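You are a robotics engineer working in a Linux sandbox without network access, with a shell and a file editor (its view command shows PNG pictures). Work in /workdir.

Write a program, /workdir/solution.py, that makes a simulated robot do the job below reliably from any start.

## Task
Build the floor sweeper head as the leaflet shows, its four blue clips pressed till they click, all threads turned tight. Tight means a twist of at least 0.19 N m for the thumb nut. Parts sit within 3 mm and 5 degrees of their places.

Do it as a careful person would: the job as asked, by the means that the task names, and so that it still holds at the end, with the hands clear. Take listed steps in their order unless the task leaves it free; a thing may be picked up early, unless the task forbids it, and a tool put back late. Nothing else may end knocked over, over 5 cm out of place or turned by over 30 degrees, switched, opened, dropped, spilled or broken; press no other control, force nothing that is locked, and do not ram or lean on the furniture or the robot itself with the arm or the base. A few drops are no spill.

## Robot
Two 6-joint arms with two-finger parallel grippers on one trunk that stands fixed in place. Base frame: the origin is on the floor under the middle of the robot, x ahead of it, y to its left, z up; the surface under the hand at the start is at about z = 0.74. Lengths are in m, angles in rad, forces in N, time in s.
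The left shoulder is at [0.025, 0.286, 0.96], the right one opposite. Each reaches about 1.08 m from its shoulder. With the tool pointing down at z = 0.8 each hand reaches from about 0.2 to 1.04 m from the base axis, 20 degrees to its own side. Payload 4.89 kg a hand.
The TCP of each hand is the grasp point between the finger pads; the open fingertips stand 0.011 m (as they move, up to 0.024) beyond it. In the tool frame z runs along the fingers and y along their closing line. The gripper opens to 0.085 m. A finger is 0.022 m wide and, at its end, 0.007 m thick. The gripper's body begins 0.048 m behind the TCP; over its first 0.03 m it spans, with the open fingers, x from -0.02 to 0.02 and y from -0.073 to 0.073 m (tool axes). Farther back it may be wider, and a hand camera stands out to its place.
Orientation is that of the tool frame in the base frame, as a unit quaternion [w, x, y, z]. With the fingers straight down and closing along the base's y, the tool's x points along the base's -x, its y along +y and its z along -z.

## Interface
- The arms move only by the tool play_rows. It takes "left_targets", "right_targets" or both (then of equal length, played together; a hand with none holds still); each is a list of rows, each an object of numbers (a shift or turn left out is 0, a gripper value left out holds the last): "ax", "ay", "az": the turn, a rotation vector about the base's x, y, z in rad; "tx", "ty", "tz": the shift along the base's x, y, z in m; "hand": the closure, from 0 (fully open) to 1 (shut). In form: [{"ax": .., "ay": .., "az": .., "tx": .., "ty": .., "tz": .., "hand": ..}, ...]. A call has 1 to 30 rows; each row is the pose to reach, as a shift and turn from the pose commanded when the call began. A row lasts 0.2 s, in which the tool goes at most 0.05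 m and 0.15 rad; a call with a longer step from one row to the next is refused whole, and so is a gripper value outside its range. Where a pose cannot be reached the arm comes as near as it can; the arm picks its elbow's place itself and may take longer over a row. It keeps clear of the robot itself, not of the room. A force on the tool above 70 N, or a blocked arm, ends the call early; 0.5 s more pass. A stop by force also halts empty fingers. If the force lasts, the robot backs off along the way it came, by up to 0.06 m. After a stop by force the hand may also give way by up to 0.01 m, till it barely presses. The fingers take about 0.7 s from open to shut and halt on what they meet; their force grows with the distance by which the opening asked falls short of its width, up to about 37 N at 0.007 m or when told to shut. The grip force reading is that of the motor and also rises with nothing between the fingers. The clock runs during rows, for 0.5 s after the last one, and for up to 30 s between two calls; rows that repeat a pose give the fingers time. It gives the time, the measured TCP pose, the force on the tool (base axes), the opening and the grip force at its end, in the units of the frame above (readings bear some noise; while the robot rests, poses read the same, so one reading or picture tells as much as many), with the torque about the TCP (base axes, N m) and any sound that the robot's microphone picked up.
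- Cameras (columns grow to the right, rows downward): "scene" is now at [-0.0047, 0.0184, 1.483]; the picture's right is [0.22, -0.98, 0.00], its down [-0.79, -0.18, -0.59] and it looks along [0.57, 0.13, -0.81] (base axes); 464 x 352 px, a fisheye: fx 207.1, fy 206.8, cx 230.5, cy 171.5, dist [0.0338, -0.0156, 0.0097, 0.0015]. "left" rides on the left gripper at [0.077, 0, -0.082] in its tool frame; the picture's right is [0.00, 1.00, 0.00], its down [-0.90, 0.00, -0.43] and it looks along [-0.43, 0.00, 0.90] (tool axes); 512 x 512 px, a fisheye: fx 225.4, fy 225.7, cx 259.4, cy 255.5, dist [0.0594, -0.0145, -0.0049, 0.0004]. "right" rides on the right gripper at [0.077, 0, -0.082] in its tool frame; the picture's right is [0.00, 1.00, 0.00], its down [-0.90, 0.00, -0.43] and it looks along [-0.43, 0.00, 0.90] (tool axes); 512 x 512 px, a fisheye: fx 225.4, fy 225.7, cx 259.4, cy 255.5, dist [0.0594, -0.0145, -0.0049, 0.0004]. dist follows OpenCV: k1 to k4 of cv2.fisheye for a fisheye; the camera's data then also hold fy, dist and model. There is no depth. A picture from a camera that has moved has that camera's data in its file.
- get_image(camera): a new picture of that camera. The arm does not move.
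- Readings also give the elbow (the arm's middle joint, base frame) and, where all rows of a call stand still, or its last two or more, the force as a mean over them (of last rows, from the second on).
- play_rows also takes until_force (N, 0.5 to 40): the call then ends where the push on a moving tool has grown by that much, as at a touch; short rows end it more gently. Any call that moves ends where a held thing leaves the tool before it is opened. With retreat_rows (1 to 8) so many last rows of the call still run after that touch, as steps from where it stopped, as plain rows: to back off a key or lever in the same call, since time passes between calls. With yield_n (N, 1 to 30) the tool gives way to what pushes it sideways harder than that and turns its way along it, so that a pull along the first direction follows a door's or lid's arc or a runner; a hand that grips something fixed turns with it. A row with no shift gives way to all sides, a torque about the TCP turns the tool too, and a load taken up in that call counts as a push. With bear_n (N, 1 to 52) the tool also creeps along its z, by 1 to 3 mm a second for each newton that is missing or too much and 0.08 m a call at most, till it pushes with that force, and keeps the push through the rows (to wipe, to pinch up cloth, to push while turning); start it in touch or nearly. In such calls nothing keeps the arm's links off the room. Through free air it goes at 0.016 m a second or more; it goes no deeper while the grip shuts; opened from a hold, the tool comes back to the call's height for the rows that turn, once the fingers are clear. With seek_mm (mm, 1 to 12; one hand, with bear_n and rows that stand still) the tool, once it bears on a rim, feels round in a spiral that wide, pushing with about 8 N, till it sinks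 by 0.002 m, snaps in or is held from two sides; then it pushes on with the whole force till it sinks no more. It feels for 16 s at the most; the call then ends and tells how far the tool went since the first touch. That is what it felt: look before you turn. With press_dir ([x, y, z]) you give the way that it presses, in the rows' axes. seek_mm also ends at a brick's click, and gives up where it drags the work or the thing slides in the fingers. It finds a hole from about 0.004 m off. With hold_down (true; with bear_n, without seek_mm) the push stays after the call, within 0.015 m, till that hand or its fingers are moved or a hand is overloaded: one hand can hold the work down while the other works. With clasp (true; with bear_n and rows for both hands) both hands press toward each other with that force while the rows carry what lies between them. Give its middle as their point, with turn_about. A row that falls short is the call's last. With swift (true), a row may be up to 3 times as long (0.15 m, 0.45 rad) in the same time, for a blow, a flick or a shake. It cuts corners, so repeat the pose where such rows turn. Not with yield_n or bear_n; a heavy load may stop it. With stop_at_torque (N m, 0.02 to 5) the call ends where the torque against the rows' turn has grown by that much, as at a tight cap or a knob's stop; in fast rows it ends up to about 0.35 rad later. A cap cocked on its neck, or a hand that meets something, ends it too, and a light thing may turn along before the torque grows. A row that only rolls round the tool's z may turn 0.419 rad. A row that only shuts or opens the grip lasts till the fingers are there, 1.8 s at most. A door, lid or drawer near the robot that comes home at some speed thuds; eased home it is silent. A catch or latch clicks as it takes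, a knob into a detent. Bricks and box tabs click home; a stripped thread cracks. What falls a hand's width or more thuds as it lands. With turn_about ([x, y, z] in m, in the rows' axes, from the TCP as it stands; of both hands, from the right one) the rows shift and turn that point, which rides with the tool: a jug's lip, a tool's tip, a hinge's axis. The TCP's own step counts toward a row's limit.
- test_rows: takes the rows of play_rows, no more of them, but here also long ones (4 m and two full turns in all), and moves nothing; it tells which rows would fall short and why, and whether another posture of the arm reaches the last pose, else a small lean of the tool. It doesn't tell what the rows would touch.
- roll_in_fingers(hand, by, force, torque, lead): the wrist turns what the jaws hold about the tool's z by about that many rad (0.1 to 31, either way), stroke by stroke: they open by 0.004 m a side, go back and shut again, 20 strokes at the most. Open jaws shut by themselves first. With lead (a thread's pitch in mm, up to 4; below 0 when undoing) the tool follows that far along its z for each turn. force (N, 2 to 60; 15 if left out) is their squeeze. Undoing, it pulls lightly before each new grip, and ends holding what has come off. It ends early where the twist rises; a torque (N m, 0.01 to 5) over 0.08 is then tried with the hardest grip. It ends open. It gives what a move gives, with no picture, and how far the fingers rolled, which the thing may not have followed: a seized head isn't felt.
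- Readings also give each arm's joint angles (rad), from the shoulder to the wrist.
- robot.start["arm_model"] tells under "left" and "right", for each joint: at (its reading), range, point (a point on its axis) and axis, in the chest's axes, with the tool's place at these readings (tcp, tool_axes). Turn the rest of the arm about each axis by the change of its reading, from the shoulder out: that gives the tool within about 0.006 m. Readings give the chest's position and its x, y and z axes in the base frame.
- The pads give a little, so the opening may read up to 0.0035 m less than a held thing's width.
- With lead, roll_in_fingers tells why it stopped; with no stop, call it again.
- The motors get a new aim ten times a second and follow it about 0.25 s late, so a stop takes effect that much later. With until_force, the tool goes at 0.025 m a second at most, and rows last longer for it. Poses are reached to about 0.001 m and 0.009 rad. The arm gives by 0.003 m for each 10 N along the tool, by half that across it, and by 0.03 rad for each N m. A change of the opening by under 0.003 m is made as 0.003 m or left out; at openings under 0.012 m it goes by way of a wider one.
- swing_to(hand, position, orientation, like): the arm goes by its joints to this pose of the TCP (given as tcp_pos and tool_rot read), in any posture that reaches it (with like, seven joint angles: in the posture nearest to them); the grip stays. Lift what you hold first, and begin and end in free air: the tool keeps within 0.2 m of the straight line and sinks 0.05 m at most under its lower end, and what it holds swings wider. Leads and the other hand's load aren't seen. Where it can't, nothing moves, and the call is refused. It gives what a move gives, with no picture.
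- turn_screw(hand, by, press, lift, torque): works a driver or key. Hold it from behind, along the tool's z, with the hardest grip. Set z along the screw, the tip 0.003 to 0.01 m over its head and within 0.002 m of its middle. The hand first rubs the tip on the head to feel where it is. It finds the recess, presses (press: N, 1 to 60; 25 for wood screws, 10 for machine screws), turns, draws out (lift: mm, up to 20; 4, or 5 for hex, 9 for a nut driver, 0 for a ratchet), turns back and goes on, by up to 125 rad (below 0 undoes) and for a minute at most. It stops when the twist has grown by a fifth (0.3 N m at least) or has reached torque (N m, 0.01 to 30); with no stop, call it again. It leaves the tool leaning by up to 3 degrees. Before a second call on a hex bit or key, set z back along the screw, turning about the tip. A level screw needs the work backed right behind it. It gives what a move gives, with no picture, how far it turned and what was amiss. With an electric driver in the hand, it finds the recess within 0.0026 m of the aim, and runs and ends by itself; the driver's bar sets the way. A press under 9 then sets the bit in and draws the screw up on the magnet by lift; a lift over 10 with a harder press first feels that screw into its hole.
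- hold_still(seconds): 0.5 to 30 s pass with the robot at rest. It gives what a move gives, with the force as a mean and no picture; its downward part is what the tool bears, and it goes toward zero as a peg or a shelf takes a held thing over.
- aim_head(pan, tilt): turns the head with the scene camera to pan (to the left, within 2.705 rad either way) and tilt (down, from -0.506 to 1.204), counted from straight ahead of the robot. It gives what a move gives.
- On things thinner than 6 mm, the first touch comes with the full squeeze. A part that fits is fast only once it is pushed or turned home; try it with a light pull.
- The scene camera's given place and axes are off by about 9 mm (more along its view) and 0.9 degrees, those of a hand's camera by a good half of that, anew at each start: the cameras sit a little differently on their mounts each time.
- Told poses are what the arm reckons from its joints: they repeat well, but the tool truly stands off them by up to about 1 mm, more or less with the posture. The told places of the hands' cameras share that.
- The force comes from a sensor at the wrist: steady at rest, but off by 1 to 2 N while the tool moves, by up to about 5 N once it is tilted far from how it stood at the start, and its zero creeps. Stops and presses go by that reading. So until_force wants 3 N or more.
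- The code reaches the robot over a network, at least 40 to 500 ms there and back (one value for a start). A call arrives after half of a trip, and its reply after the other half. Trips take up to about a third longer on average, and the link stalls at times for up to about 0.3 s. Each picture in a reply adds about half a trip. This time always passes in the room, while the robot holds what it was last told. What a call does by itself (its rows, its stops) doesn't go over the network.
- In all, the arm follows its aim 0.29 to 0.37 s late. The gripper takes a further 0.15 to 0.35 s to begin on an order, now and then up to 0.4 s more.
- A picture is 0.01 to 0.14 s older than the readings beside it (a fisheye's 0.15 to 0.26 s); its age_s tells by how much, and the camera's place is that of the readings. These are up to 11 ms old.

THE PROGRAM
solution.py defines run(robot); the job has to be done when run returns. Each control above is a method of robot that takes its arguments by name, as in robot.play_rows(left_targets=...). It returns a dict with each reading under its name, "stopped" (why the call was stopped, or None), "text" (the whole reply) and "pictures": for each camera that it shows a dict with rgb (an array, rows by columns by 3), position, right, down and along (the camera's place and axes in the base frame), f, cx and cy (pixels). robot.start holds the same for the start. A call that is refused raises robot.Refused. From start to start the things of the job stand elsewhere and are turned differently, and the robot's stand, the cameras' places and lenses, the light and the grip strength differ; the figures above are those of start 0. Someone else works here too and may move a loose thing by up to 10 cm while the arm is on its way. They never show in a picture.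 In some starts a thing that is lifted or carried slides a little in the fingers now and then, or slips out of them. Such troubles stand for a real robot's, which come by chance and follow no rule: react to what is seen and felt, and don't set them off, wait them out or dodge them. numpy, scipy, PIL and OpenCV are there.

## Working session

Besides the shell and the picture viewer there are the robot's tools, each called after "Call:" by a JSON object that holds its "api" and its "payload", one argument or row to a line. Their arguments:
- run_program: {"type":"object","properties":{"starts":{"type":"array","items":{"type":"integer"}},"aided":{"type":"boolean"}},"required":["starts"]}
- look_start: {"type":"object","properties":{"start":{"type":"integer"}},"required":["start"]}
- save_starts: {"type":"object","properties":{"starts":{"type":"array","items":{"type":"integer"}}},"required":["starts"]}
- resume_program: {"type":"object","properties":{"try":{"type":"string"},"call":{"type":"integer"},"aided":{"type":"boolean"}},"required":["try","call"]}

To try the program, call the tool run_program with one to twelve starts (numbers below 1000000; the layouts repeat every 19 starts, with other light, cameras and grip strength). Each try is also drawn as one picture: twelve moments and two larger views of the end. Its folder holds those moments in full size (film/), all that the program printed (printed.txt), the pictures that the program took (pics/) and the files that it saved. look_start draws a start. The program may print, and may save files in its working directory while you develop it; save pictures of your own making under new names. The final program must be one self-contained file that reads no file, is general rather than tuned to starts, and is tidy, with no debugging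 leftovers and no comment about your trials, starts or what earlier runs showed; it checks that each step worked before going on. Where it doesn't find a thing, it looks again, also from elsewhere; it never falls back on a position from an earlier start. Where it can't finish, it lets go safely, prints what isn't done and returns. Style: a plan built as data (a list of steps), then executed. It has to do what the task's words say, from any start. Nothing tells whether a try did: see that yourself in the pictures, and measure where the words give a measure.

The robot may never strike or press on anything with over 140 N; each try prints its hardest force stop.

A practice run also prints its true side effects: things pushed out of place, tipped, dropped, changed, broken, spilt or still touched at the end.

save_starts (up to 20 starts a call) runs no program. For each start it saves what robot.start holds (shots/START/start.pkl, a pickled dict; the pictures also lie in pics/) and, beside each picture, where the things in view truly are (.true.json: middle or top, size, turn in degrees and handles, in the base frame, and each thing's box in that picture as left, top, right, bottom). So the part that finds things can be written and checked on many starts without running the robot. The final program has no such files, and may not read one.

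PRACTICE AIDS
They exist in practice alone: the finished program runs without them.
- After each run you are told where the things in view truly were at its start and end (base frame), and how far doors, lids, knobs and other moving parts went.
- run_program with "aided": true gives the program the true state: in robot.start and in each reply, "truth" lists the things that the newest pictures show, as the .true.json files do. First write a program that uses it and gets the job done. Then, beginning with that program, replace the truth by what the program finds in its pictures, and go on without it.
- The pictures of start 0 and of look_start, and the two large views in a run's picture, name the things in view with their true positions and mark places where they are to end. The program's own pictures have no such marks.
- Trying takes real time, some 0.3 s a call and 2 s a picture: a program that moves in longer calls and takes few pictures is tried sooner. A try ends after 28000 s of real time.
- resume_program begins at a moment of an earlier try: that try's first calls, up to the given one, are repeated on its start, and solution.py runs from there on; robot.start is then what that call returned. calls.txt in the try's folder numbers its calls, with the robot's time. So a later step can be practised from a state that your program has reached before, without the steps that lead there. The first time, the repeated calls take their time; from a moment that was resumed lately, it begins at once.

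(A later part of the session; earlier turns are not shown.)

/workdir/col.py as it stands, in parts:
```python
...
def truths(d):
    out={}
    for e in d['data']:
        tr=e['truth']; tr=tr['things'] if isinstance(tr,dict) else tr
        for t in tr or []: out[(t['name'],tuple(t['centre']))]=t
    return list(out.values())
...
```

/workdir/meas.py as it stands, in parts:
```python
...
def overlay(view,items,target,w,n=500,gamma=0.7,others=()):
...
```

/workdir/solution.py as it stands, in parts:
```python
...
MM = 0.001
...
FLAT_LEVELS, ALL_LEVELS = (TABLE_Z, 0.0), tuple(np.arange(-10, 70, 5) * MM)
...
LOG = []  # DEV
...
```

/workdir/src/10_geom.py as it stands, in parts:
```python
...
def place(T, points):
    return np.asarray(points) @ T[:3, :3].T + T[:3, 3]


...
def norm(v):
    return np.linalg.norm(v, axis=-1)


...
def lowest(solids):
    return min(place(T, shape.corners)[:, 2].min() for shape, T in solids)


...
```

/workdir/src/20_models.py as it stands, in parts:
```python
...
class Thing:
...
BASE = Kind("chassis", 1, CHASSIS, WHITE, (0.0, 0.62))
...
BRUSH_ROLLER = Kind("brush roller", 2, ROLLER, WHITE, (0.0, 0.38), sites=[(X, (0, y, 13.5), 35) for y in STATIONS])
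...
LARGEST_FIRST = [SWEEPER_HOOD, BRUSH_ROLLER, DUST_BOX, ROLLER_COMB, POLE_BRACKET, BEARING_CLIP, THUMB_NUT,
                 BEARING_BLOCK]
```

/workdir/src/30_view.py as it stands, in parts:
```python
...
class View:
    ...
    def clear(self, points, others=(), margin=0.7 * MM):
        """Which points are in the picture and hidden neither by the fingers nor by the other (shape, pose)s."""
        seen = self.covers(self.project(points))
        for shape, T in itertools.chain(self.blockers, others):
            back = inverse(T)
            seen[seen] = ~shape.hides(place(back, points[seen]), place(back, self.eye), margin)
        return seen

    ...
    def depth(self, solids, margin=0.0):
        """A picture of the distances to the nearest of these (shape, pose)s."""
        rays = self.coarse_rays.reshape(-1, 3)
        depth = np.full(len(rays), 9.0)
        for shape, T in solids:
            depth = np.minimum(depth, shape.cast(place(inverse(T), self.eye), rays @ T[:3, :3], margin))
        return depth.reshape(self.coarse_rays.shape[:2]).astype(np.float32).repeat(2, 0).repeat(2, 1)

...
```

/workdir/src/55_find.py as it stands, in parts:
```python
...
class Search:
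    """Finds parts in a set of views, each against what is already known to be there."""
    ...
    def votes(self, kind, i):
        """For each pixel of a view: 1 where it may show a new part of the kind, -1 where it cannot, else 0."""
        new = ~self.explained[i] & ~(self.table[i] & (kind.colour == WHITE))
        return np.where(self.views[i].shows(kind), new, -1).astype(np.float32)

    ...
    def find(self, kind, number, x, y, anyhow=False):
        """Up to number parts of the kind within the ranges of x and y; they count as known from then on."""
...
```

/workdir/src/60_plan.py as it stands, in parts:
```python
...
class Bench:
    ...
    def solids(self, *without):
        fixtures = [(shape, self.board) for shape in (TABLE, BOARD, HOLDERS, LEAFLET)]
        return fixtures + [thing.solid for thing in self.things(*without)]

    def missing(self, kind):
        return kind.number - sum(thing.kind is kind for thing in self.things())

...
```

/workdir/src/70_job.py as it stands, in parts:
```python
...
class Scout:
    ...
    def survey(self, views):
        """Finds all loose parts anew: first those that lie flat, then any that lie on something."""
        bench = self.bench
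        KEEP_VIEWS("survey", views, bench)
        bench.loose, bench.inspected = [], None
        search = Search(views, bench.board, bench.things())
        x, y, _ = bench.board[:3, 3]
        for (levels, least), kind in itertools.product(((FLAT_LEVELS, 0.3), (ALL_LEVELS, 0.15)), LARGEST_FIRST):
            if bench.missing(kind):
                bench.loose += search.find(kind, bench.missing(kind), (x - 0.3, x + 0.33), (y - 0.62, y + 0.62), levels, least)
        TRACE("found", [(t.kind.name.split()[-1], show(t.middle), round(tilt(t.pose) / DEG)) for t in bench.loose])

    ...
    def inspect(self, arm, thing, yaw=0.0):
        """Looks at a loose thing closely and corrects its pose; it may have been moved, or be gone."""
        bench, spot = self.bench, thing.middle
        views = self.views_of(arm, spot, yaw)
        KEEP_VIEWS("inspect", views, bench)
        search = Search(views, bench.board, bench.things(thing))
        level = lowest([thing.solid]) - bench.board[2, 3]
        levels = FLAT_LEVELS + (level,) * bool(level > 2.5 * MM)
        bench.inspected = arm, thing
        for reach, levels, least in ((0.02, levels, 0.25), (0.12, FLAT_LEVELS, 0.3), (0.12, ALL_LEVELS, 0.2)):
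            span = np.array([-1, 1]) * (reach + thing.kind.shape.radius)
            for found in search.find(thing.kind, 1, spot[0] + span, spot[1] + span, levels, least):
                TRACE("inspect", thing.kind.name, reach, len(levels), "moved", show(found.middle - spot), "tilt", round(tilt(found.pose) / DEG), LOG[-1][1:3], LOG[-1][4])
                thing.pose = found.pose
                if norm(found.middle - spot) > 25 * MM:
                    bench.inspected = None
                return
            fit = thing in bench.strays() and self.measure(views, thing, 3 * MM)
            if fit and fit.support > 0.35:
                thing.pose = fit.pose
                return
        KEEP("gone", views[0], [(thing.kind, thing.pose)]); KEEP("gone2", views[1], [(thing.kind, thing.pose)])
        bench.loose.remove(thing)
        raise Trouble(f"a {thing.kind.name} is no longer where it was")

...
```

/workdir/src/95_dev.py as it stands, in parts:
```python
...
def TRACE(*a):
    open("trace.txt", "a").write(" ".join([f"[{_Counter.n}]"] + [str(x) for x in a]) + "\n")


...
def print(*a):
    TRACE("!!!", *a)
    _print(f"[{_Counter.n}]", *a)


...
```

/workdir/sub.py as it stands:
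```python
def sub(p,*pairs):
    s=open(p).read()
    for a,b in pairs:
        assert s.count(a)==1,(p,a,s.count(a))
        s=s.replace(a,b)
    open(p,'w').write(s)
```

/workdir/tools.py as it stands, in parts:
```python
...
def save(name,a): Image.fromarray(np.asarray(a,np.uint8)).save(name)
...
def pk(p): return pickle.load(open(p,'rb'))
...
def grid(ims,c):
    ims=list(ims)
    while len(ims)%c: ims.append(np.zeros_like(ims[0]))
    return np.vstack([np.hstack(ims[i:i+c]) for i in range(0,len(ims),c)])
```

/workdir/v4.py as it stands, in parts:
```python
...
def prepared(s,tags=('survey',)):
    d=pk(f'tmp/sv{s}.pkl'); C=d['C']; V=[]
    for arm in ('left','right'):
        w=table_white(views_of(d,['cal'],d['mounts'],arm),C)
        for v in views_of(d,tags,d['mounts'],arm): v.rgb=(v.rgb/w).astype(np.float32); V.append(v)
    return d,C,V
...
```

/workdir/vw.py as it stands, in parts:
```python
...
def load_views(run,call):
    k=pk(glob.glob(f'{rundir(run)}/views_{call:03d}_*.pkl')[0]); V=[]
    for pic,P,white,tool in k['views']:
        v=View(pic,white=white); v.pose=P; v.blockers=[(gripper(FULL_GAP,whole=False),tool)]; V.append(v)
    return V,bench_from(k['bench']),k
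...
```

```bash
cd /workdir && cat src/95_dev.py synth.py t_find.py vw.py log.sh build.sh; cat tmp/noscrew.py
```

```text
import pickle as _pickle, json as _json, os as _os, time as _time
np.set_printoptions(suppress=True, linewidth=200, legacy="1.25")
_KINDS = {k.name: k for k in LARGEST_FIRST + [BASE]}
_config = _json.load(open("/workdir/dev.json")) if _os.path.exists("/workdir/dev.json") else {}


def show(v):
    v = np.asarray(v)
    if v.shape == (4, 4):
        v = between(np.eye(4), v)
    return " ".join(f"{x:.1f}" for x in v * np.array([1000, 1000, 1000, 57.3, 57.3, 57.3])[:len(v)])


def TRACE(*a):
    open("trace.txt", "a").write(" ".join([f"[{_Counter.n}]"] + [str(x) for x in a]) + "\n")


_print = print


def print(*a):
    TRACE("!!!", *a)
    _print(f"[{_Counter.n}]", *a)


def TRACE_CALL(arm, reply):
    extra = {k: v for k, v in reply.items() if k not in _Counter.usual and v and not k.endswith("mean force") and "joints allow" not in k and not k.startswith("stopped")}
    if reply["stopped"] and "as much as was asked" not in reply["stopped"] or extra:
        TRACE("   reply:", reply["stopped"], extra)


def _against_truth(thing):
    near = [t for t in _Counter.truth if t["name"].endswith(thing.kind.name)]
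    if near:
        t = min(near, key=lambda t: norm(thing.middle - t["centre"]))
        off = t["centre"] - thing.middle
        if norm(off) > 2.2 * MM or abs(t["tilt"] - tilt(thing.pose) / DEG) > 4 and thing.kind is not BRUSH_ROLLER:
            TRACE("      TRUTH off", show(off), "tilt", t["tilt"], "mine", round(tilt(thing.pose) / DEG))


def KEEP(tag, view, items, **more):
    k = dict(tag=tag, call=_Counter.n, picture=view.picture, pose=view.pose, white=view.white, items=[(k.name, T) for k, T in items], truth=_Counter.truth, **more)
    for kind, T in items:
        _against_truth(Thing(kind, T))
    _pickle.dump(k, open(f"keep_{_Counter.n:03d}_{tag}.pkl", "wb"))


def KEEP_VIEWS(tag, views, bench):
    k = dict(views=[(v.picture, v.pose, v.white, v.blockers[0][1]) for v in views], bench=_bench_data(bench), truth=list(_Counter.truths.values()))
    _pickle.dump(k, open(f"views_{_Counter.n:03d}_{tag}.pkl", "wb"))


class _Counter:
    n = 0
    usual = set()
    truth, truths = [], {}

    def __init__(self, robot, start):
        self._robot, self.start, self.Refused = robot, start, robot.Refused

    def __getattr__(self, name):
        def call(**kw):
            reply = getattr(self._robot, name)(**kw)
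            _Counter.n += 1
            if name == "get_image" and reply.get("truth"):
                _Counter.truth = reply["truth"]["things"] if isinstance(reply["truth"], dict) else reply["truth"]
                open("truth.txt", "a").write(f"[{_Counter.n}] " + "; ".join(f"{t['name']} {t['centre']} {t['yaw']} {t['tilt']}" for t in _Counter.truth) + "\n")
                _Counter.truths.update({(t["name"], tuple(np.round(t["centre"], 2))): {**t, "call": _Counter.n} for t in _Counter.truth})
            open("replies.txt", "a").write(f"--- {_Counter.n} {name} { {k: v for k, v in kw.items() if 'targets' not in k} }\n{reply['text']}\n")
            return reply
        return call


class _Stop(BaseException):
    pass


def _bench_data(bench):
    return dict(board=bench.board, chassis=bench.chassis.pose, doubts=list(bench.doubts),
                fitted={PLAN.index(s): t.pose for s, t in bench.fitted.items()}, loose=[(t.kind.name, t.pose) for t in bench.loose])


def _bench_from(data):
    bench = Bench(data["board"])
    bench.chassis.pose, bench.doubts = data["chassis"], list(data["doubts"])
    bench.fitted = {PLAN[i]: Thing(PLAN[i].kind, T) for i, T in data["fitted"].items()}
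    bench.loose = [Thing(_KINDS[n], T) for n, T in data["loose"]]
    return bench


def CHECKPOINT(job, index, moves):
    bench, arms = job.bench, job.arms
    state = dict(index=index, calls=_Counter.n, start={k: v for k, v in arms[0].robot.start.items() if k not in ("pictures", "truth")},
                 readings={k: v for k, v in arms[0].readings.items() if k not in ("pictures", "truth")},
                 arms=[(a.mount, a.white, a.aim) for a in arms], bench=_bench_data(bench), reviewed=bench.reviewed,
                 inspected=bench.inspected and bench.inspected[1] in bench.loose and (arms.index(bench.inspected[0]), bench.loose.index(bench.inspected[1])))
    _pickle.dump(state, open(f"state_{_Counter.n:03d}.pkl", "wb"))
    TRACE(f"== step {index} {PLAN[index].kind.name} move {moves}, t {arms[0].readings['t']}, cpu {_time.process_time():.0f}")
    if index >= _config.get("stop", 99):
        raise _Stop()


_final_run = run


def run(robot):
    resumed = robot.start.get("t", 1) > 0
    state = _pickle.load(open(_config["state"], "rb")) if resumed else None
    proxy = _Counter(robot, state["start"] if resumed else robot.start)
    _Counter.usual = set(proxy.start) | {"truth", "pictures"}
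    if resumed:
        def get_bearings(job):
            _Counter.n = state["calls"]
            job.arms[0].readings.update(state["readings"])
            for arm, (arm.mount, arm.white, arm.aim) in zip(job.arms, state["arms"]):
                pass
            job.bench = _bench_from(state["bench"])
            job.bench.reviewed = state["reviewed"]
            if state["inspected"]:
                job.bench.inspected = job.arms[state["inspected"][0]], job.bench.loose[state["inspected"][1]]
            if _config.get("script"):
                exec(open(_config["script"]).read(), {**globals(), "job": job, "robot": proxy})
        Job.get_bearings = get_bearings
    if _config.get("patch"):
        exec(open(_config["patch"]).read(), globals())
    try:
        _final_run(proxy)
    except _Stop:
        pass
    TRACE("end, cpu", round(_time.process_time()))
from vw import *
import copy
def render(view,thing,others,rng):
    sh,T=thing.solid
    px=view.project(place(T,sh.corners)); lo=np.clip(np.floor(px.min(0))-6,0,511).astype(int); hi=np.clip(np.ceil(px.max(0))+6,0,511).astype(int)
    S=1 if thing.kind is SWEEPER_HOOD else 2; g=np.stack(np.meshgrid((np.arange(lo[0]*S,hi[0]*S)+0.5)/S-0.5,(np.arange(lo[1]*S,hi[1]*S)+0.5)/S-0.5),-1)
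    v=copy.copy(view); 
    for k in ('shades',): v.__dict__.pop(k,None)
    if g.size==0: return v
    rays=view.rays(g).reshape(-1,3); eye=place(inverse(T),view.eye); d=sh.cast(eye,rays@T[:3,:3])
    front=np.full(len(rays),9.0)
    for s,P in list(others)+view.blockers: front=np.minimum(front,s.cast(place(inverse(P),view.eye),rays@P[:3,:3]))
    hit=d<front; p=eye+(rays@T[:3,:3])[hit]*d[hit,None]
    n=unit(np.stack([sh.distance(p+e*2e-5-(rays@T[:3,:3])[hit]*1e-4)-sh.distance(p-e*2e-5-(rays@T[:3,:3])[hit]*1e-4) for e in np.eye(3)],1)).dot(T[:3,:3].T) if hit.any() else np.zeros((0,3))
    K=thing.kind; base={BEARING_BLOCK:1.05,BRUSH_ROLLER:0.3,POLE_BRACKET:0.62,THUMB_NUT:0.2}.get(K,1.0)
    col=np.zeros((len(rays),3),np.float32); col[hit]=np.array(K.colour)*WHITE_LEVEL*base*(0.62+0.38*n[:,2:].clip(-0.4,1)+0.06*n[:,:1])
    col=col.reshape(*g.shape[:2],3); a=hit.reshape(g.shape[:2]).astype(np.float32)
    col=cv2.GaussianBlur(cv2.resize(col,None,fx=1/S,fy=1/S,interpolation=cv2.INTER_AREA),(0,0),0.8); a=cv2.GaussianBlur(cv2.resize(a,None,fx=1/S,fy=1/S,interpolation=cv2.INTER_AREA),(0,0),0.8)[...,None]
    v.rgb=view.rgb.copy(); sl=(slice(lo[1],hi[1]),slice(lo[0],hi[0]))
    v.rgb[sl]=v.rgb[sl]*(1-a)+col+a*rng.normal(0,2.5,col.shape)
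    return v
def drop(K,b,rng,spread=0.09):
    while True:
        R=Rotation.random(random_state=rng).as_matrix()
        if K.shape.radius>0.05 and abs(R[2,1])>0.5: continue
        if K is SWEEPER_HOOD and R[2,2]<0.88: continue
        break
    xy=b.board[:2,3]+rng.uniform(-spread,spread,2); T=pose(np.r_[xy,0.95]-R@K.shape.middle,R); solids=b.solids()
    for _ in range(300):
        c=clearance([(K.shape,T)],solids)
        if c<0.3*MM: break
        T=shifted(T,-Z*c)
    return Thing(K,T)
SCENES={'blocks':('011_start1',135),'boxes':('011_start1',424),'hood':('012_start27',470)}
def scene(name):
    V,b,k=load_views(*SCENES[name])
    if name=='boxes': b.fitted[PLAN[11]]=Thing(ROLLER_COMB,b.seat(PLAN[11]))
    if name=='blocks': b.fitted[PLAN[1]]=Thing(BEARING_BLOCK,b.seat(PLAN[1]))
    return V,b
def error(a,t):
    sh=t.kind.shape
    return max(sh.distance(place(inverse(t.pose)@a.pose,sh.corners)).max(),sh.distance(place(inverse(a.pose)@t.pose,sh.corners)).max())/MM
CASES={'block':(BEARING_BLOCK,'blocks'),'roller':(BRUSH_ROLLER,'blocks'),'clip':(BEARING_CLIP,'boxes'),'comb':(ROLLER_COMB,'boxes'),'box':(DUST_BOX,'boxes'),'hood':(SWEEPER_HOOD,'boxes'),'nut':(THUMB_NUT,'hood'),'bracket':(POLE_BRACKET,'hood')}
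def case(name,seed):
    K,sc=CASES[name]; V,b=scene(sc); rng=np.random.default_rng(seed)
    b.loose=[t for t in b.loose if t.kind is not K or K is not SWEEPER_HOOD]
    t=drop(K,b,rng,0.06); views=[render(v,t,b.solids()[4:],rng) for v in (V[:2] if seed%2 else V[8:10])]
    return t,b,views
if __name__=='__main__':
    for name in sys.argv[2:]:
        out=[]; ims=[]
        for seed in range(int(sys.argv[1])):
            t,b,views=case(name,seed); t0=time.time(); LOG.clear()
            S=Search(views,b.board,b.things()); span=np.array([-1,1])*(0.06+t.kind.shape.radius); c=b.board[:2,3]
            f=S.find(t.kind,1,c[0]+span,c[1]+span,True)
            out.append((f"{error(f[0],t):.1f}" if f else f"none{[(l[1],l[4]) for l in LOG[-2:]]}")+f"/{time.time()-t0:.0f}s")
            if not f or error(f[0],t)>2.5: ims+=[overlay(v,[(t.kind.shape,LOG[-1][3])] if LOG else [],t.middle,2.6*t.kind.shape.radius+0.02,380) for v in views]
        print(name,' '.join(out),flush=True)
        if ims: save(f'tmp/s_{name}.png',grid(ims[:12],4))
from v4 import *
import tools
NAME={'hood':'sweeper hood'}
def compare(things,T):
    for th in things:
        c=[t for t in T if t['name']==NAME.get(th.kind.name,th.kind.name)]
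        cs=place(th.pose,th.kind.shape.corners); mid=th.middle
        t=min(c,key=lambda t:norm(mid-t['centre'])) if c else None
        tilt=np.degrees(np.arccos(th.pose[2,2])); log=[l for l in LOG if l[3] is th.pose][0]
        if t is None: print('  ??',th.kind.name,mid.round(3),round(tilt),log[1:3]); continue
        dy=(np.degrees(heading(th.pose))-t['yaw']-90+90)%180-90
        e=(mid-t['centre'])*1000
        bad=norm(e)>2.5 or (abs(tilt-t['tilt'])>4 and th.kind is not BRUSH_ROLLER) or (abs(dy)>3 and th.kind is not THUMB_NUT and t['tilt']<20)
        margin=[l for l in log[2] if l[2]!=log[2][0][2]]
        if th.kind is THUMB_NUT and norm(e)>20: print('    nut not in truth',log[1],log[4]); continue
        if bad or VERB or log[1]*log[4]<0.3 or (margin and margin[0][0]>0.8*log[2][0][0]): print('  !!' if bad else '    ',th.kind.name,e.round(1),'yaw',round(dy,1),'tilt',round(tilt),t['tilt'],log[1],log[4],log[2][:3])
VERB=len(sys.argv)==2
if __name__=='__main__':
  for s in map(int,sys.argv[1:]):
    d,C,V=prepared(s); t0=time.time(); LOG.clear()
    S=Search(V,C,[Thing(BASE,C)]); things=[]; ts=[]
    for K in LARGEST_FIRST:
        t=time.time(); f=S.find(K,K.number,C[0,3]+np.array([-0.26,0.33]),C[1,3]+np.array([-0.58,0.6])); things+=f; ts.append(round(time.time()-t,1))
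        if len(f)<K.number: print('  MISSING',K.name,[l[1:3] for l in LOG if l[0]==K.name])
    print(s,round(time.time()-t0,1),ts,'rejected',[(l[0][-5:],l[1],l[4]) for l in LOG if not any(l[3] is th.pose for th in things)])
    compare(things,truths(d))
    pickle.dump([(t.kind.name,t.pose) for t in things],open(f'tmp/things{s}.pkl','wb'))
from keep import *
def bench_from(data):
    bench = Bench(data["board"])
    bench.chassis.pose, bench.doubts = data["chassis"], list(data["doubts"])
    bench.fitted = {PLAN[i]: Thing(PLAN[i].kind, T) for i, T in data["fitted"].items()}
    bench.loose = [Thing(KINDS[n], T) for n, T in data["loose"]]
    return bench
def load_views(run,call):
    k=pk(glob.glob(f'{rundir(run)}/views_{call:03d}_*.pkl')[0]); V=[]
    for pic,P,white,tool in k['views']:
        v=View(pic,white=white); v.pose=P; v.blockers=[(gripper(FULL_GAP,whole=False),tool)]; V.append(v)
    return V,bench_from(k['bench']),k
def nearest(V,p,n=6):
    V=[v for v in V if v.clear(np.array([p]))[0]]
    return sorted(V,key=lambda v:norm(v.eye-p))[:n]
if __name__=='__main__':
    V,b,k=load_views(sys.argv[1],int(sys.argv[2])); p=np.array(list(map(float,sys.argv[3:6]))); w=float(sys.argv[6])
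    items=[t.solid for t in b.things(b.chassis) if norm(t.middle-p)<w] if len(sys.argv)>7 else []
    save('tmp/a.png',grid([overlay(v,items,p,w,450) for v in nearest(V,p)],3))
#!/bin/bash
# log.sh RUN_startS [first call] [last call]
d=$(ls -d runs/$1 runs/$1_* 2>/dev/null | head -1); awk -v a=${2:-0} -v b=${3:-99999} '{n=substr($1,2)+0; if(n>=a&&n<=b) print}' $d/trace.txt | grep -v "${V:-^$}" | cut -c1-${W:-220}
#!/bin/bash
cd /workdir; cat src/[0-9]*.py > solution.py; python3 -m py_compile solution.py; wc -l solution.py
Job.screw = lambda *a: None
```

```bash
cd /workdir && ls runs; for d in runs/011_* runs/012_*; do echo $d; tail -2 $d/trace.txt | cut -c1-200; done; free -m; df -h . | tail -1; du -sh runs
```

```text
002_start17
003_start17
004_start17
005_start0
005_start1
006_start11
006_start13
006_start14
006_start17
006_start3
006_start4
006_start8
006_start9
007_start17
008_start17
009_start17
010_start17
011_start1
011_start17
012_start23
012_start27
012_start28
012_start32
runs/011_start1
[527] !!! Not done: thumb nut at x 0, y -55 mm on the chassis.
[527] end, cpu 296
runs/011_start17
[426] !!! The sweeper head is built.
[426] end, cpu 106
runs/012_start23
[453] !!! The sweeper head is built.
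[453] end, cpu 193
runs/012_start27
[633] !!! Not done: thumb nut at x 0, y -55 mm on the chassis.
[633] end, cpu 214
runs/012_start28
[421] !!! The sweeper head is built.
[421] end, cpu 160
runs/012_start32
[626] !!! Not done: thumb nut at x 0, y -55 mm on the chassis.
[626] end, cpu 271
               total        used        free      shared  buff/cache   available
Mem:            3984         344        3565          13         294        3640
Swap:              0           0           0
/dev/vda        252G  3.2G   79G   4% /
1.6G	runs
```

```bash
cd /workdir && cat keep.py v4.py sub.py | head -120; grep -n "def overlay" -A28 meas.py
```

```text
from meas import *
import sys,time,os
def TRACE(*a): pass
def TRACE_CALL(*a): pass
def KEEP(*a,**k): pass
KINDS={k.name:k for k in LARGEST_FIRST+[BASE]}
def rundir(r): return (glob.glob(f'runs/{r}')+sorted(glob.glob(f'runs/{r}_*')))[0]
def kept(path):
    k=pk(path); v=View(k['picture'],white=k['white']); v.pose=k['pose']
    if 'tool' in k: v.blockers=[(gripper(k['gap']+2*MM,whole=False),k['tool'])]
    k['view']=v; k['solids']=[(KINDS[n].shape,T) for n,T in k['items']]
    return k
if __name__=='__main__':
    d=rundir(sys.argv[1]); ims=[]
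    for c in sys.argv[3:]:
        k=kept(glob.glob(f'{d}/keep_{int(c):03d}_*.pkl')[0]); sh,T=k['solids'][0]
        ims.append(overlay(k['view'],k['solids'],place(T,sh.middle),float(sys.argv[2]),500 if len(sys.argv)<10 else 380))
    save('tmp/a.png',grid(ims,3 if len(sys.argv)<10 else 4))
from col import *
def prepared(s,tags=('survey',)):
    d=pk(f'tmp/sv{s}.pkl'); C=d['C']; V=[]
    for arm in ('left','right'):
        w=table_white(views_of(d,['cal'],d['mounts'],arm),C)
        for v in views_of(d,tags,d['mounts'],arm): v.rgb=(v.rgb/w).astype(np.float32); V.append(v)
    return d,C,V
if __name__=='__main__':
    d,C,V=prepared(int(sys.argv[1]))
    ims=[]
    for k in (4,5,7,10):
        v=V[k]; ims.append(np.clip(v.rgb,0,255).astype(np.uint8)[:400])
        t=time.time()
        ims.append(np.stack([paint(v,K,C)*127+128 for K in (BEARING_BLOCK,BRUSH_ROLLER,POLE_BRACKET)],-1).astype(np.uint8)[:400])
        ims.append(np.stack([np.maximum(paint(v,DUST_BOX,C),paint(v,SWEEPER_HOOD,C)-0.6)*127+128,paint(v,ROLLER_COMB,C)*127+128,paint(v,BEARING_CLIP,C)*127+128],-1).astype(np.uint8)[:400])
        print(time.time()-t)
    save('tmp/a.png',grid(ims,3))
def sub(p,*pairs):
    s=open(p).read()
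    for a,b in pairs:
        assert s.count(a)==1,(p,a,s.count(a))
        s=s.replace(a,b)
    open(p,'w').write(s)
6:def overlay(view,items,target,w,n=500,gamma=0.7,others=()):
7-    d=unit(np.asarray(target)-view.eye)
8-    u=np.cross(d,Z)
9-    if norm(u)<0.25: u=-view.pose[:3,0]+d*(view.pose[:3,0]@d)
10-    u=unit(u);v=np.cross(d,u);D=norm(np.asarray(target)-view.eye)
11-    a=(np.arange(n)-n/2)*w/n;A,B=np.meshgrid(a,a)
12-    uv=view.project(np.asarray(target)+A[...,None]*u+B[...,None]*v).astype(np.float32)
13-    im=cv2.remap(view.rgb,uv[...,0],uv[...,1],cv2.INTER_CUBIC)
14-    im=(255*(np.clip(im,0,255)/255)**gamma).astype(np.uint8)
15-    for k,(sh,T) in enumerate(items):
16-        P=place(T,sh.points[visible_edges(view,sh,T,list(others)+[it for j,it in enumerate(items) if j!=k])])-view.eye
17-        q=np.stack([P@u,P@v],1)/(P@d)[:,None]*D*n/w+n/2
18-        for x,y in q[(P@d)>0]:
19-            if 0<=x<n and 0<=y<n: cv2.circle(im,(int(x*16),int(y*16)),14,[(255,0,255),(255,255,0),(0,255,255)][k%3],-1,cv2.LINE_AA,4)
20-    return im
21-def edge_report(views,Ts,shape,reach=1.5,sym=(1,1,0),minn=10):
22-    """per symmetric straight edge: triangulated offsets"""
23-    G={}
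24-    for view,T in zip(views,Ts):
25-        idx=visible_edges(view,shape,T)
26-        px,nr,sl=edge_normals(view,place(T,shape.points[idx]),shape.along[idx]@T[:3,:3].T)
27-        off,st=nearest_edges(view,px,nr,reach); sl=sl@T[:3,:3]
28-        for i,o,s,g in zip(idx,off,st,sl):
29-            ax=np.abs(shape.along[i]).argmax()
30-            if abs(shape.along[i][ax])<0.999 or shape.smooth[i]: continue
31-            p=shape.points[i]; sg=np.where(np.array(sym)&(p<0),-1,1); k=[j for j in range(3) if j!=ax]
32-            G.setdefault(('xyz'[ax],)+tuple(np.round((p*sg)[k]*1000,2)),[]).append([*(g*sg)[k]/1000,o,s])
33-    for key in sorted(G):
34-        a=np.array(G[key]); w0=a[:,3]**2/(a[:,3]**2+100); w=w0
```

```bash
cd /workdir && cat > tmp/e1.py <<'EOF'
from sub import sub
sub('src/70_job.py',
('''        for (levels, least), kind in itertools.product(((FLAT_LEVELS, 0.3), (ALL_LEVELS, 0.15)), LARGEST_FIRST):
            if bench.missing(kind):
                bench.loose += search.find(kind, bench.missing(kind), (x - 0.3, x + 0.33), (y - 0.62, y + 0.62), levels, least)
''','''        for anyhow, kind in itertools.product((False, True), LARGEST_FIRST):
            if bench.missing(kind):
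                bench.loose += search.find(kind, bench.missing(kind), (x - 0.3, x + 0.33), (y - 0.62, y + 0.62), anyhow)
'''),
('''        level = lowest([thing.solid]) - bench.board[2, 3]
        levels = FLAT_LEVELS + (level,) * bool(level > 2.5 * MM)
        bench.inspected = arm, thing
        for reach, levels, least in ((0.02, levels, 0.25), (0.12, FLAT_LEVELS, 0.3), (0.12, ALL_LEVELS, 0.2)):
''','''        bench.inspected = arm, thing
        for reach in (0.02, 0.12):
'''),
('''spot[1] + span, levels, least):
                TRACE("inspect", thing.kind.name, reach, len(levels), "moved"''','''spot[1] + span, anyhow=True):
                TRACE("inspect", thing.kind.name, reach, "moved"'''))
EOF
./py tmp/e1.py && ./build.sh && (time ./py t_find.py 0 1 3 4 8) > tmp/o1.txt 2>&1 & 
cd /workdir; sleep 3; (time ./py t_find.py 9 11 13 14 17) > tmp/o2.txt 2>&1; wait; cat tmp/o1.txt tmp/o2.txt | cut -c1-260
```

```text
1936 solution.py
/workdir/t_find.py:9: RuntimeWarning: invalid value encountered in arccos
  tilt=np.degrees(np.arccos(th.pose[2,2])); log=[l for l in LOG if l[3] is th.pose][0]
0 73.4 [5.6, 3.7, 6.3, 3.1, 25.0, 6.8, 2.5, 17.6] rejected [('oller', 0.82, 0.56), ('acket', 0.43, 0.19), ('acket', 0.35, 0.25), ('block', 0.43, 0.17), ('block', 0.37, 0.23), ('block', 0.47, 0.22), ('block', 0.88, 0.48)]
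  !! brush roller [ 1.1  0.5 -2.3] yaw -0.2 tilt 0 11 0.84 0.59 [(227, 0.59, 2), (226, 0.59, 2)]
1 57.4 [4.1, 4.2, 5.6, 3.2, 14.9, 7.1, 2.6, 13.2] rejected [('oller', 0.81, 0.64), ('acket', 0.47, 0.41), ('block', 0.48, 0.11), ('block', 0.15, 0.36), ('block', 0.25, 0.32), ('block', 0.74, 0.2)]
    nut not in truth 1.08 0.76
3 69.5 [4.1, 4.1, 5.3, 4.7, 26.2, 6.0, 2.7, 14.4] rejected [('oller', 0.89, 0.58), (' comb', 1.11, 0.51), ('acket', 0.77, 0.65), ('acket', 0.46, 0.45), ('block', 0.37, 0.13), ('block', 1.02, 0.55), ('block', 0.55, 0.21), ('block', 0.89, 0.54)]
4 58.0 [4.2, 4.1, 6.0, 3.4, 18.0, 5.5, 2.4, 12.0] rejected [('oller', 0.91, 0.59), ('acket', 0.32, 0.22), ('acket', 0.41, 0.4), ('block', 0.3, 0.12), ('block', 0.55, 0.2)]
  !! brush roller [ 0.6  1.1 -2.2] yaw -0.0 tilt 2 11 0.9 0.61 [(220, 0.61, 2), (218, 0.61, 2)]
8 54.1 [3.7, 4.1, 5.9, 4.2, 14.1, 6.0, 2.4, 11.7] rejected [('oller', 0.82, 0.58), (' comb', 1.02, 0.56), ('acket', 0.42, 0.45), ('block', 0.37, 0.2), ('block', 1.12, 0.53), ('block', 0.91, 0.64)]

real	5m15.166s
user	5m4.630s
sys	0m2.722s
/workdir/t_find.py:9: RuntimeWarning: invalid value encountered in arccos
  tilt=np.degrees(np.arccos(th.pose[2,2])); log=[l for l in LOG if l[3] is th.pose][0]
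9 53.9 [4.7, 4.1, 5.4, 4.2, 14.7, 4.9, 2.7, 10.4] rejected [('oller', 0.9, 0.57), ('acket', 0.47, 0.21), ('b nut', 0.27, 0.2), ('block', 0.35, 0.15), ('block', 0.42, 0.26), ('block', 0.47, 0.24)]
  MISSING pole bracket [(0.52, [(118, 0.33, 2), (2, 0.2, -2)])]
11 52.1 [3.9, 3.9, 4.9, 3.9, 13.9, 5.5, 1.6, 12.2] rejected [('oller', 0.89, 0.41), ('acket', 0.52, 0.33), ('block', 0.36, 0.16), ('block', 0.9, 0.25), ('block', 0.45, 0.24), ('block', 0.46, 0.18), ('block', 0.35, 0.27)]
  !! roller comb [-0.9 -0.  -0.9] yaw 32.4 tilt 101 97 0.94 0.54 [(455, 0.54, 0), (179, 0.36, 0)]
  MISSING bearing block [(0.43, [(-32, 0.13, 0), (-32, 0.13, -2), (-39, 0.12, 0)]), (0.56, [(168, 0.58, 2), (103, 0.5, -2), (77, 0.39, 0)]), (0.45, [(46, 0.29, 0), (41, 0.28, 0), (33, 0.27, -2)]), (0.97, [(332, 0.67, 2), (183, 0.56, -2), (123, 0.41, 0)]), (0.8
13 53.2 [3.8, 3.8, 8.2, 3.8, 14.3, 6.6, 2.4, 7.9] rejected [('oller', 0.89, 0.54), ('t box', 0.75, 0.51), ('block', 0.43, 0.13), ('block', 0.45, 0.29), ('block', 0.61, 0.15)]
    nut not in truth 1.01 0.75
14 60.8 [4.4, 4.6, 5.0, 4.0, 16.6, 6.7, 2.6, 14.5] rejected [('oller', 0.88, 0.62), ('acket', 0.71, 0.58), ('acket', 0.45, 0.29), ('block', 0.46, 0.14), ('block', 0.61, 0.28), ('block', 0.88, 0.41), ('block', 0.9, 0.47), ('block', 0.66, 0.24), ('block', 0.85, 
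  !! brush roller [ 1.   2.2 -0.8] yaw 0.0 tilt 1 11 0.87 0.68 [(275, 0.68, 2), (275, 0.68, 2)]
    nut not in truth 0.78 0.72
17 73.0 [4.7, 4.3, 7.0, 4.7, 22.6, 5.6, 2.2, 19.6] rejected [('oller', 0.87, 0.52), (' comb', 1.07, 0.5), ('acket', 0.69, 0.72), ('acket', 0.45, 0.38), ('block', 0.3, 0.14), ('block', 1.07, 0.61), ('block', 0.64, 0.25), ('block', 0.96, 0.55)]
  !! brush roller [ 0.1  0.1 -2.7] yaw 0.3 tilt 0 11 0.89 0.53 [(186, 0.53, 2), (185, 0.53, 2)]

real	4m55.466s
user	4m43.596s
sys	0m2.406s
```

```bash
cd /workdir && cat > tmp/t1.py <<'EOF'
from t_find import *
s=int(sys.argv[1]); name=sys.argv[2]
d,C,V=prepared(s)
KINDS={k.name:k for k in LARGEST_FIRST}
things=[Thing(KINDS[n],T) for n,T in pk(f'tmp/things{s}.pkl')]
K=[k for k in LARGEST_FIRST if name in k.name][0]
S=Search(V,C,[Thing(BASE,C)]+[t for t in things if LARGEST_FIRST.index(t.kind)<LARGEST_FIRST.index(K)])
LOG.clear()
f=S.find(K,K.number,C[0,3]+np.array([-0.26,0.33]),C[1,3]+np.array([-0.58,0.6]))
for l in LOG: print(l[1],l[4],place(l[3],K.shape.middle).round(3),l[2][:2],any(l[3] is t.pose for t in f))
T=[t for t in truths(d) if name in t['name']]
for t in T: print('truth',t['centre'],t['yaw'],t['tilt'])
for t in T:
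    if not any(norm(x.middle-t['centre'])<0.004 for x in f):
        p=np.array(t['centre']); vs=sorted([v for v in V if v.clear(np.array([p]))[0]],key=lambda v:norm(v.eye-p))[:4]
        near=[l[3] for l in LOG if norm(place(l[3],K.shape.middle)-p)<0.05]
        ims=[overlay(v,[(K.shape,P) for P in near[:1]],p,2.6*K.shape.radius+0.04,380) for v in vs]
        for v in vs:
            w=copy.copy(v) ; w.rgb=np.repeat(((S.votes(K,V.index(v))+1)*127)[...,None],3,2); ims.append(overlay(w,[],p,2.6*K.shape.radius+0.04,380))
        save(f'tmp/{sys.argv[3]}.png',grid(ims,4))
EOF
sed -i '1a import copy' tmp/t1.py; ./py tmp/t1.py 11 bracket a & ./py tmp/t1.py 13 block b; wait
```

```text
0.43 0.13 [0.625 0.681 0.751] [(-32, 0.13, 0), (-32, 0.13, -2)] False
0.56 0.58 [0.476 0.235 0.763] [(168, 0.58, 2), (103, 0.5, -2)] True
0.45 0.29 [ 0.522 -0.351  0.761] [(46, 0.29, 0), (41, 0.28, 0)] False
0.97 0.67 [0.535 0.397 0.764] [(332, 0.67, 2), (183, 0.56, -2)] True
0.86 0.6 [0.574 0.252 0.763] [(280, 0.6, 2), (173, 0.54, -2)] True
0.61 0.15 [0.806 0.237 0.76 ] [(-28, 0.15, 0), (-29, 0.16, 0)] False
truth [0.765, 0.284, 0.763] 11.0 0
truth [0.535, 0.396, 0.763] 85.0 0
truth [0.574, 0.251, 0.763] 12.0 0
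truth [0.476, 0.235, 0.763] -160.0 0
0.52 0.33 [0.476 0.281 0.775] [(118, 0.33, 2), (2, 0.2, -2)] False
truth [0.476, 0.279, 0.774] 173.0 0
```

View /workdir/tmp/a.png

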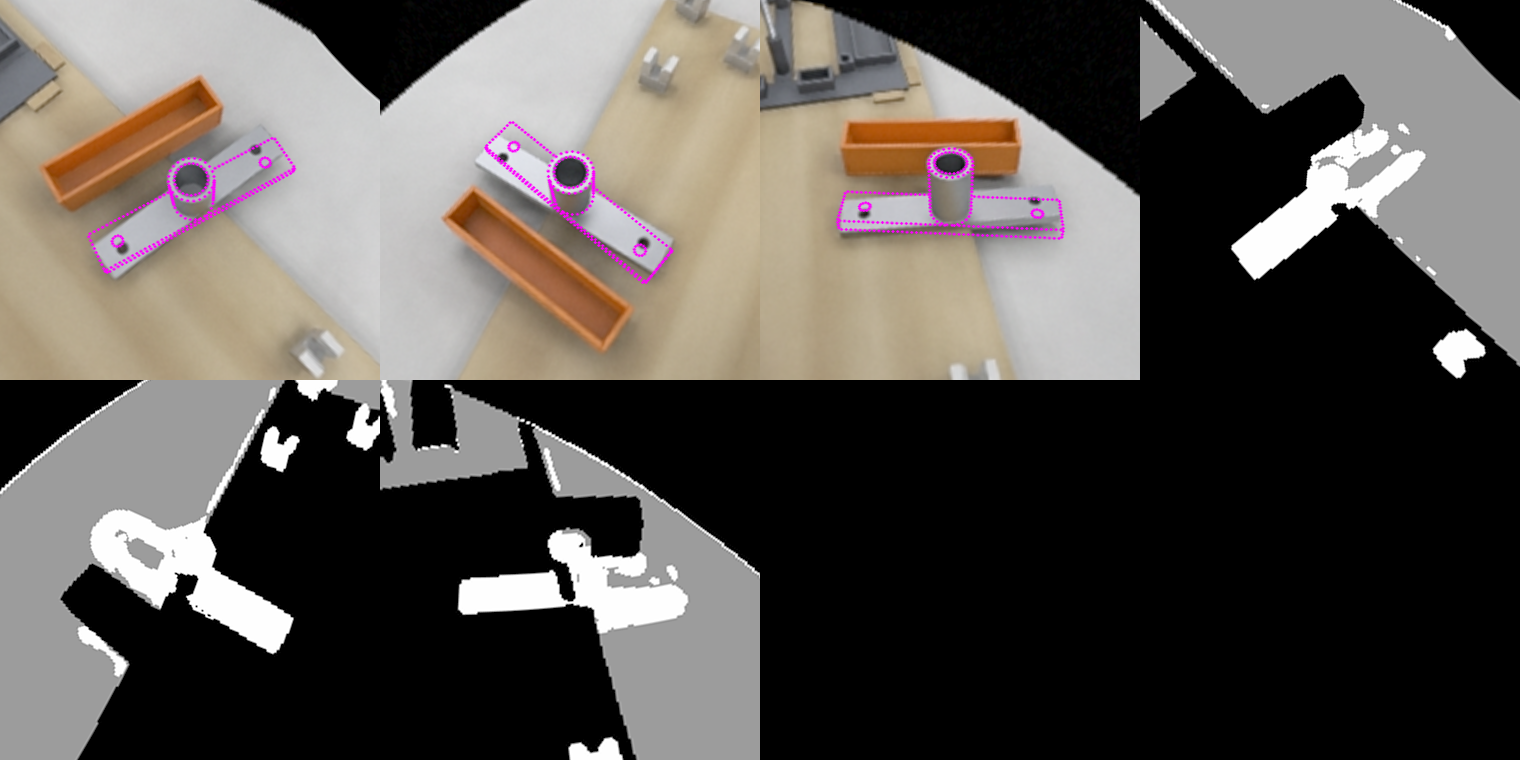

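View /workdir/tmp/b.png

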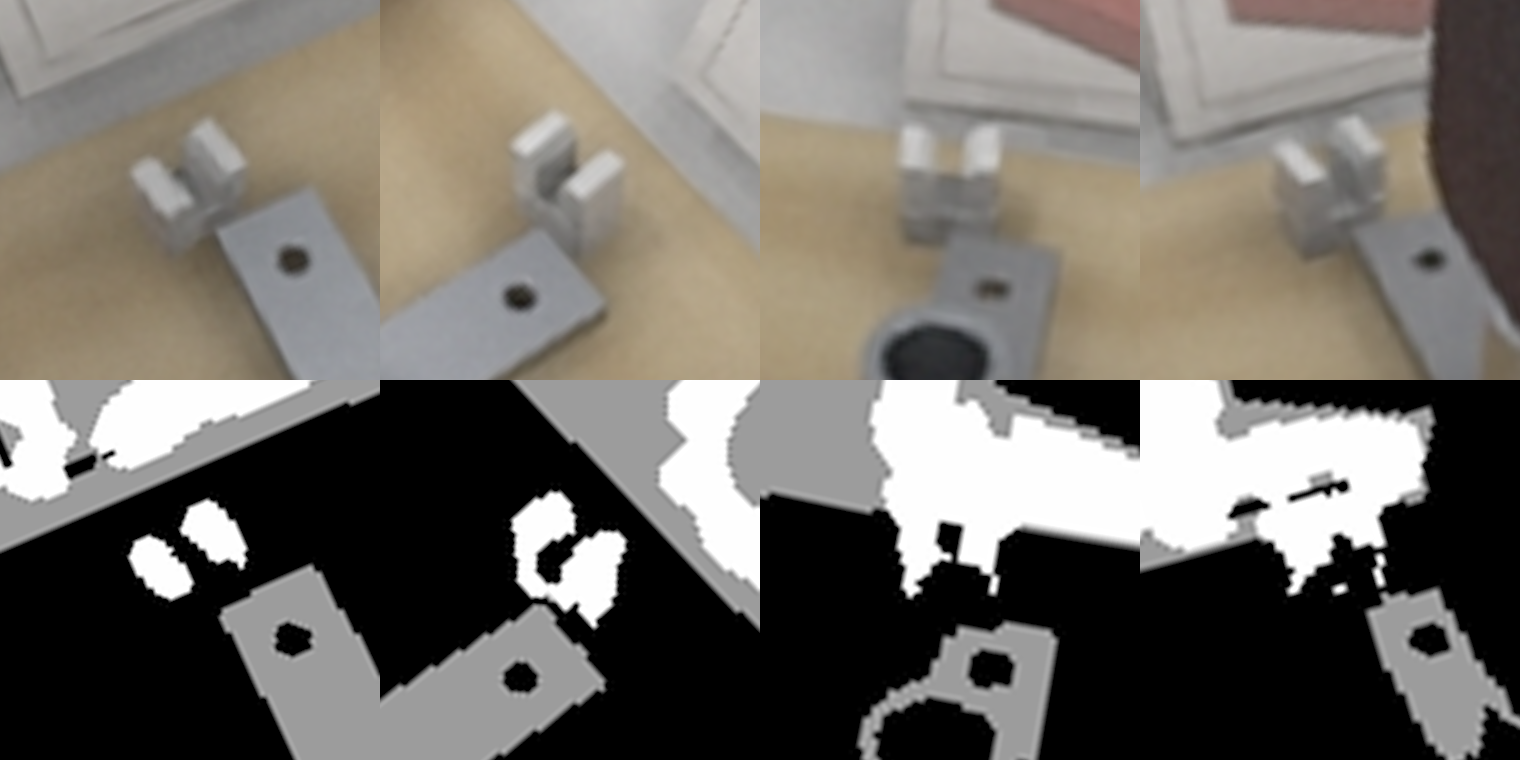

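```bash
cd /workdir && cat > tmp/t2.py <<'EOF'
from vw import *
ims=[]
for run,call in (('011_start1',424),('012_start27',470)):
    V,b,k=load_views(run,call)
    for v in V[:2]:
        ims.append(overlay(v,[],b.chassis.middle,0.3,500,gamma=1))
        hue,light=v.shades
        for t in b.things():
            if t.kind in (BASE,BRUSH_ROLLER):
                own=v.depth([t.solid],-0.5*MM); seen=(own<np.minimum(1,v.depth(b.solids(t)[3:],MM)+MM))&(v.open_area>0)
                if seen.any(): print(run,t.kind.name,np.percentile(light[seen],[5,25,50,75,95]).round(2),v.rgb[seen].mean(0).round())
import glob
for f in sorted(glob.glob('runs/012_start2[38]/views_*_inspect.pkl'))[:0]: pass
save('tmp/a.png',grid(ims,2))
EOF
./py tmp/t2.py
```

```text
011_start1 chassis [0.1  0.23 0.4  0.48 0.67] [55. 65. 61.]
011_start1 brush roller [0.1  0.14 0.17 0.2  0.23] [30. 29. 27.]
011_start1 brush roller [0.1  0.18 0.22 0.23 0.25] [36. 34. 32.]
011_start1 chassis [0.07 0.2  0.37 0.44 0.61] [51. 58. 56.]
011_start1 brush roller [0.12 0.16 0.19 0.21 0.24] [33. 31. 29.]
011_start1 brush roller [0.1  0.15 0.18 0.21 0.24] [32. 30. 28.]
012_start27 chassis [0.47 0.58 0.64 0.75 0.85] [114. 115. 120.]
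012_start27 chassis [0.38 0.49 0.55 0.7  1.04] [105. 106. 110.]
```

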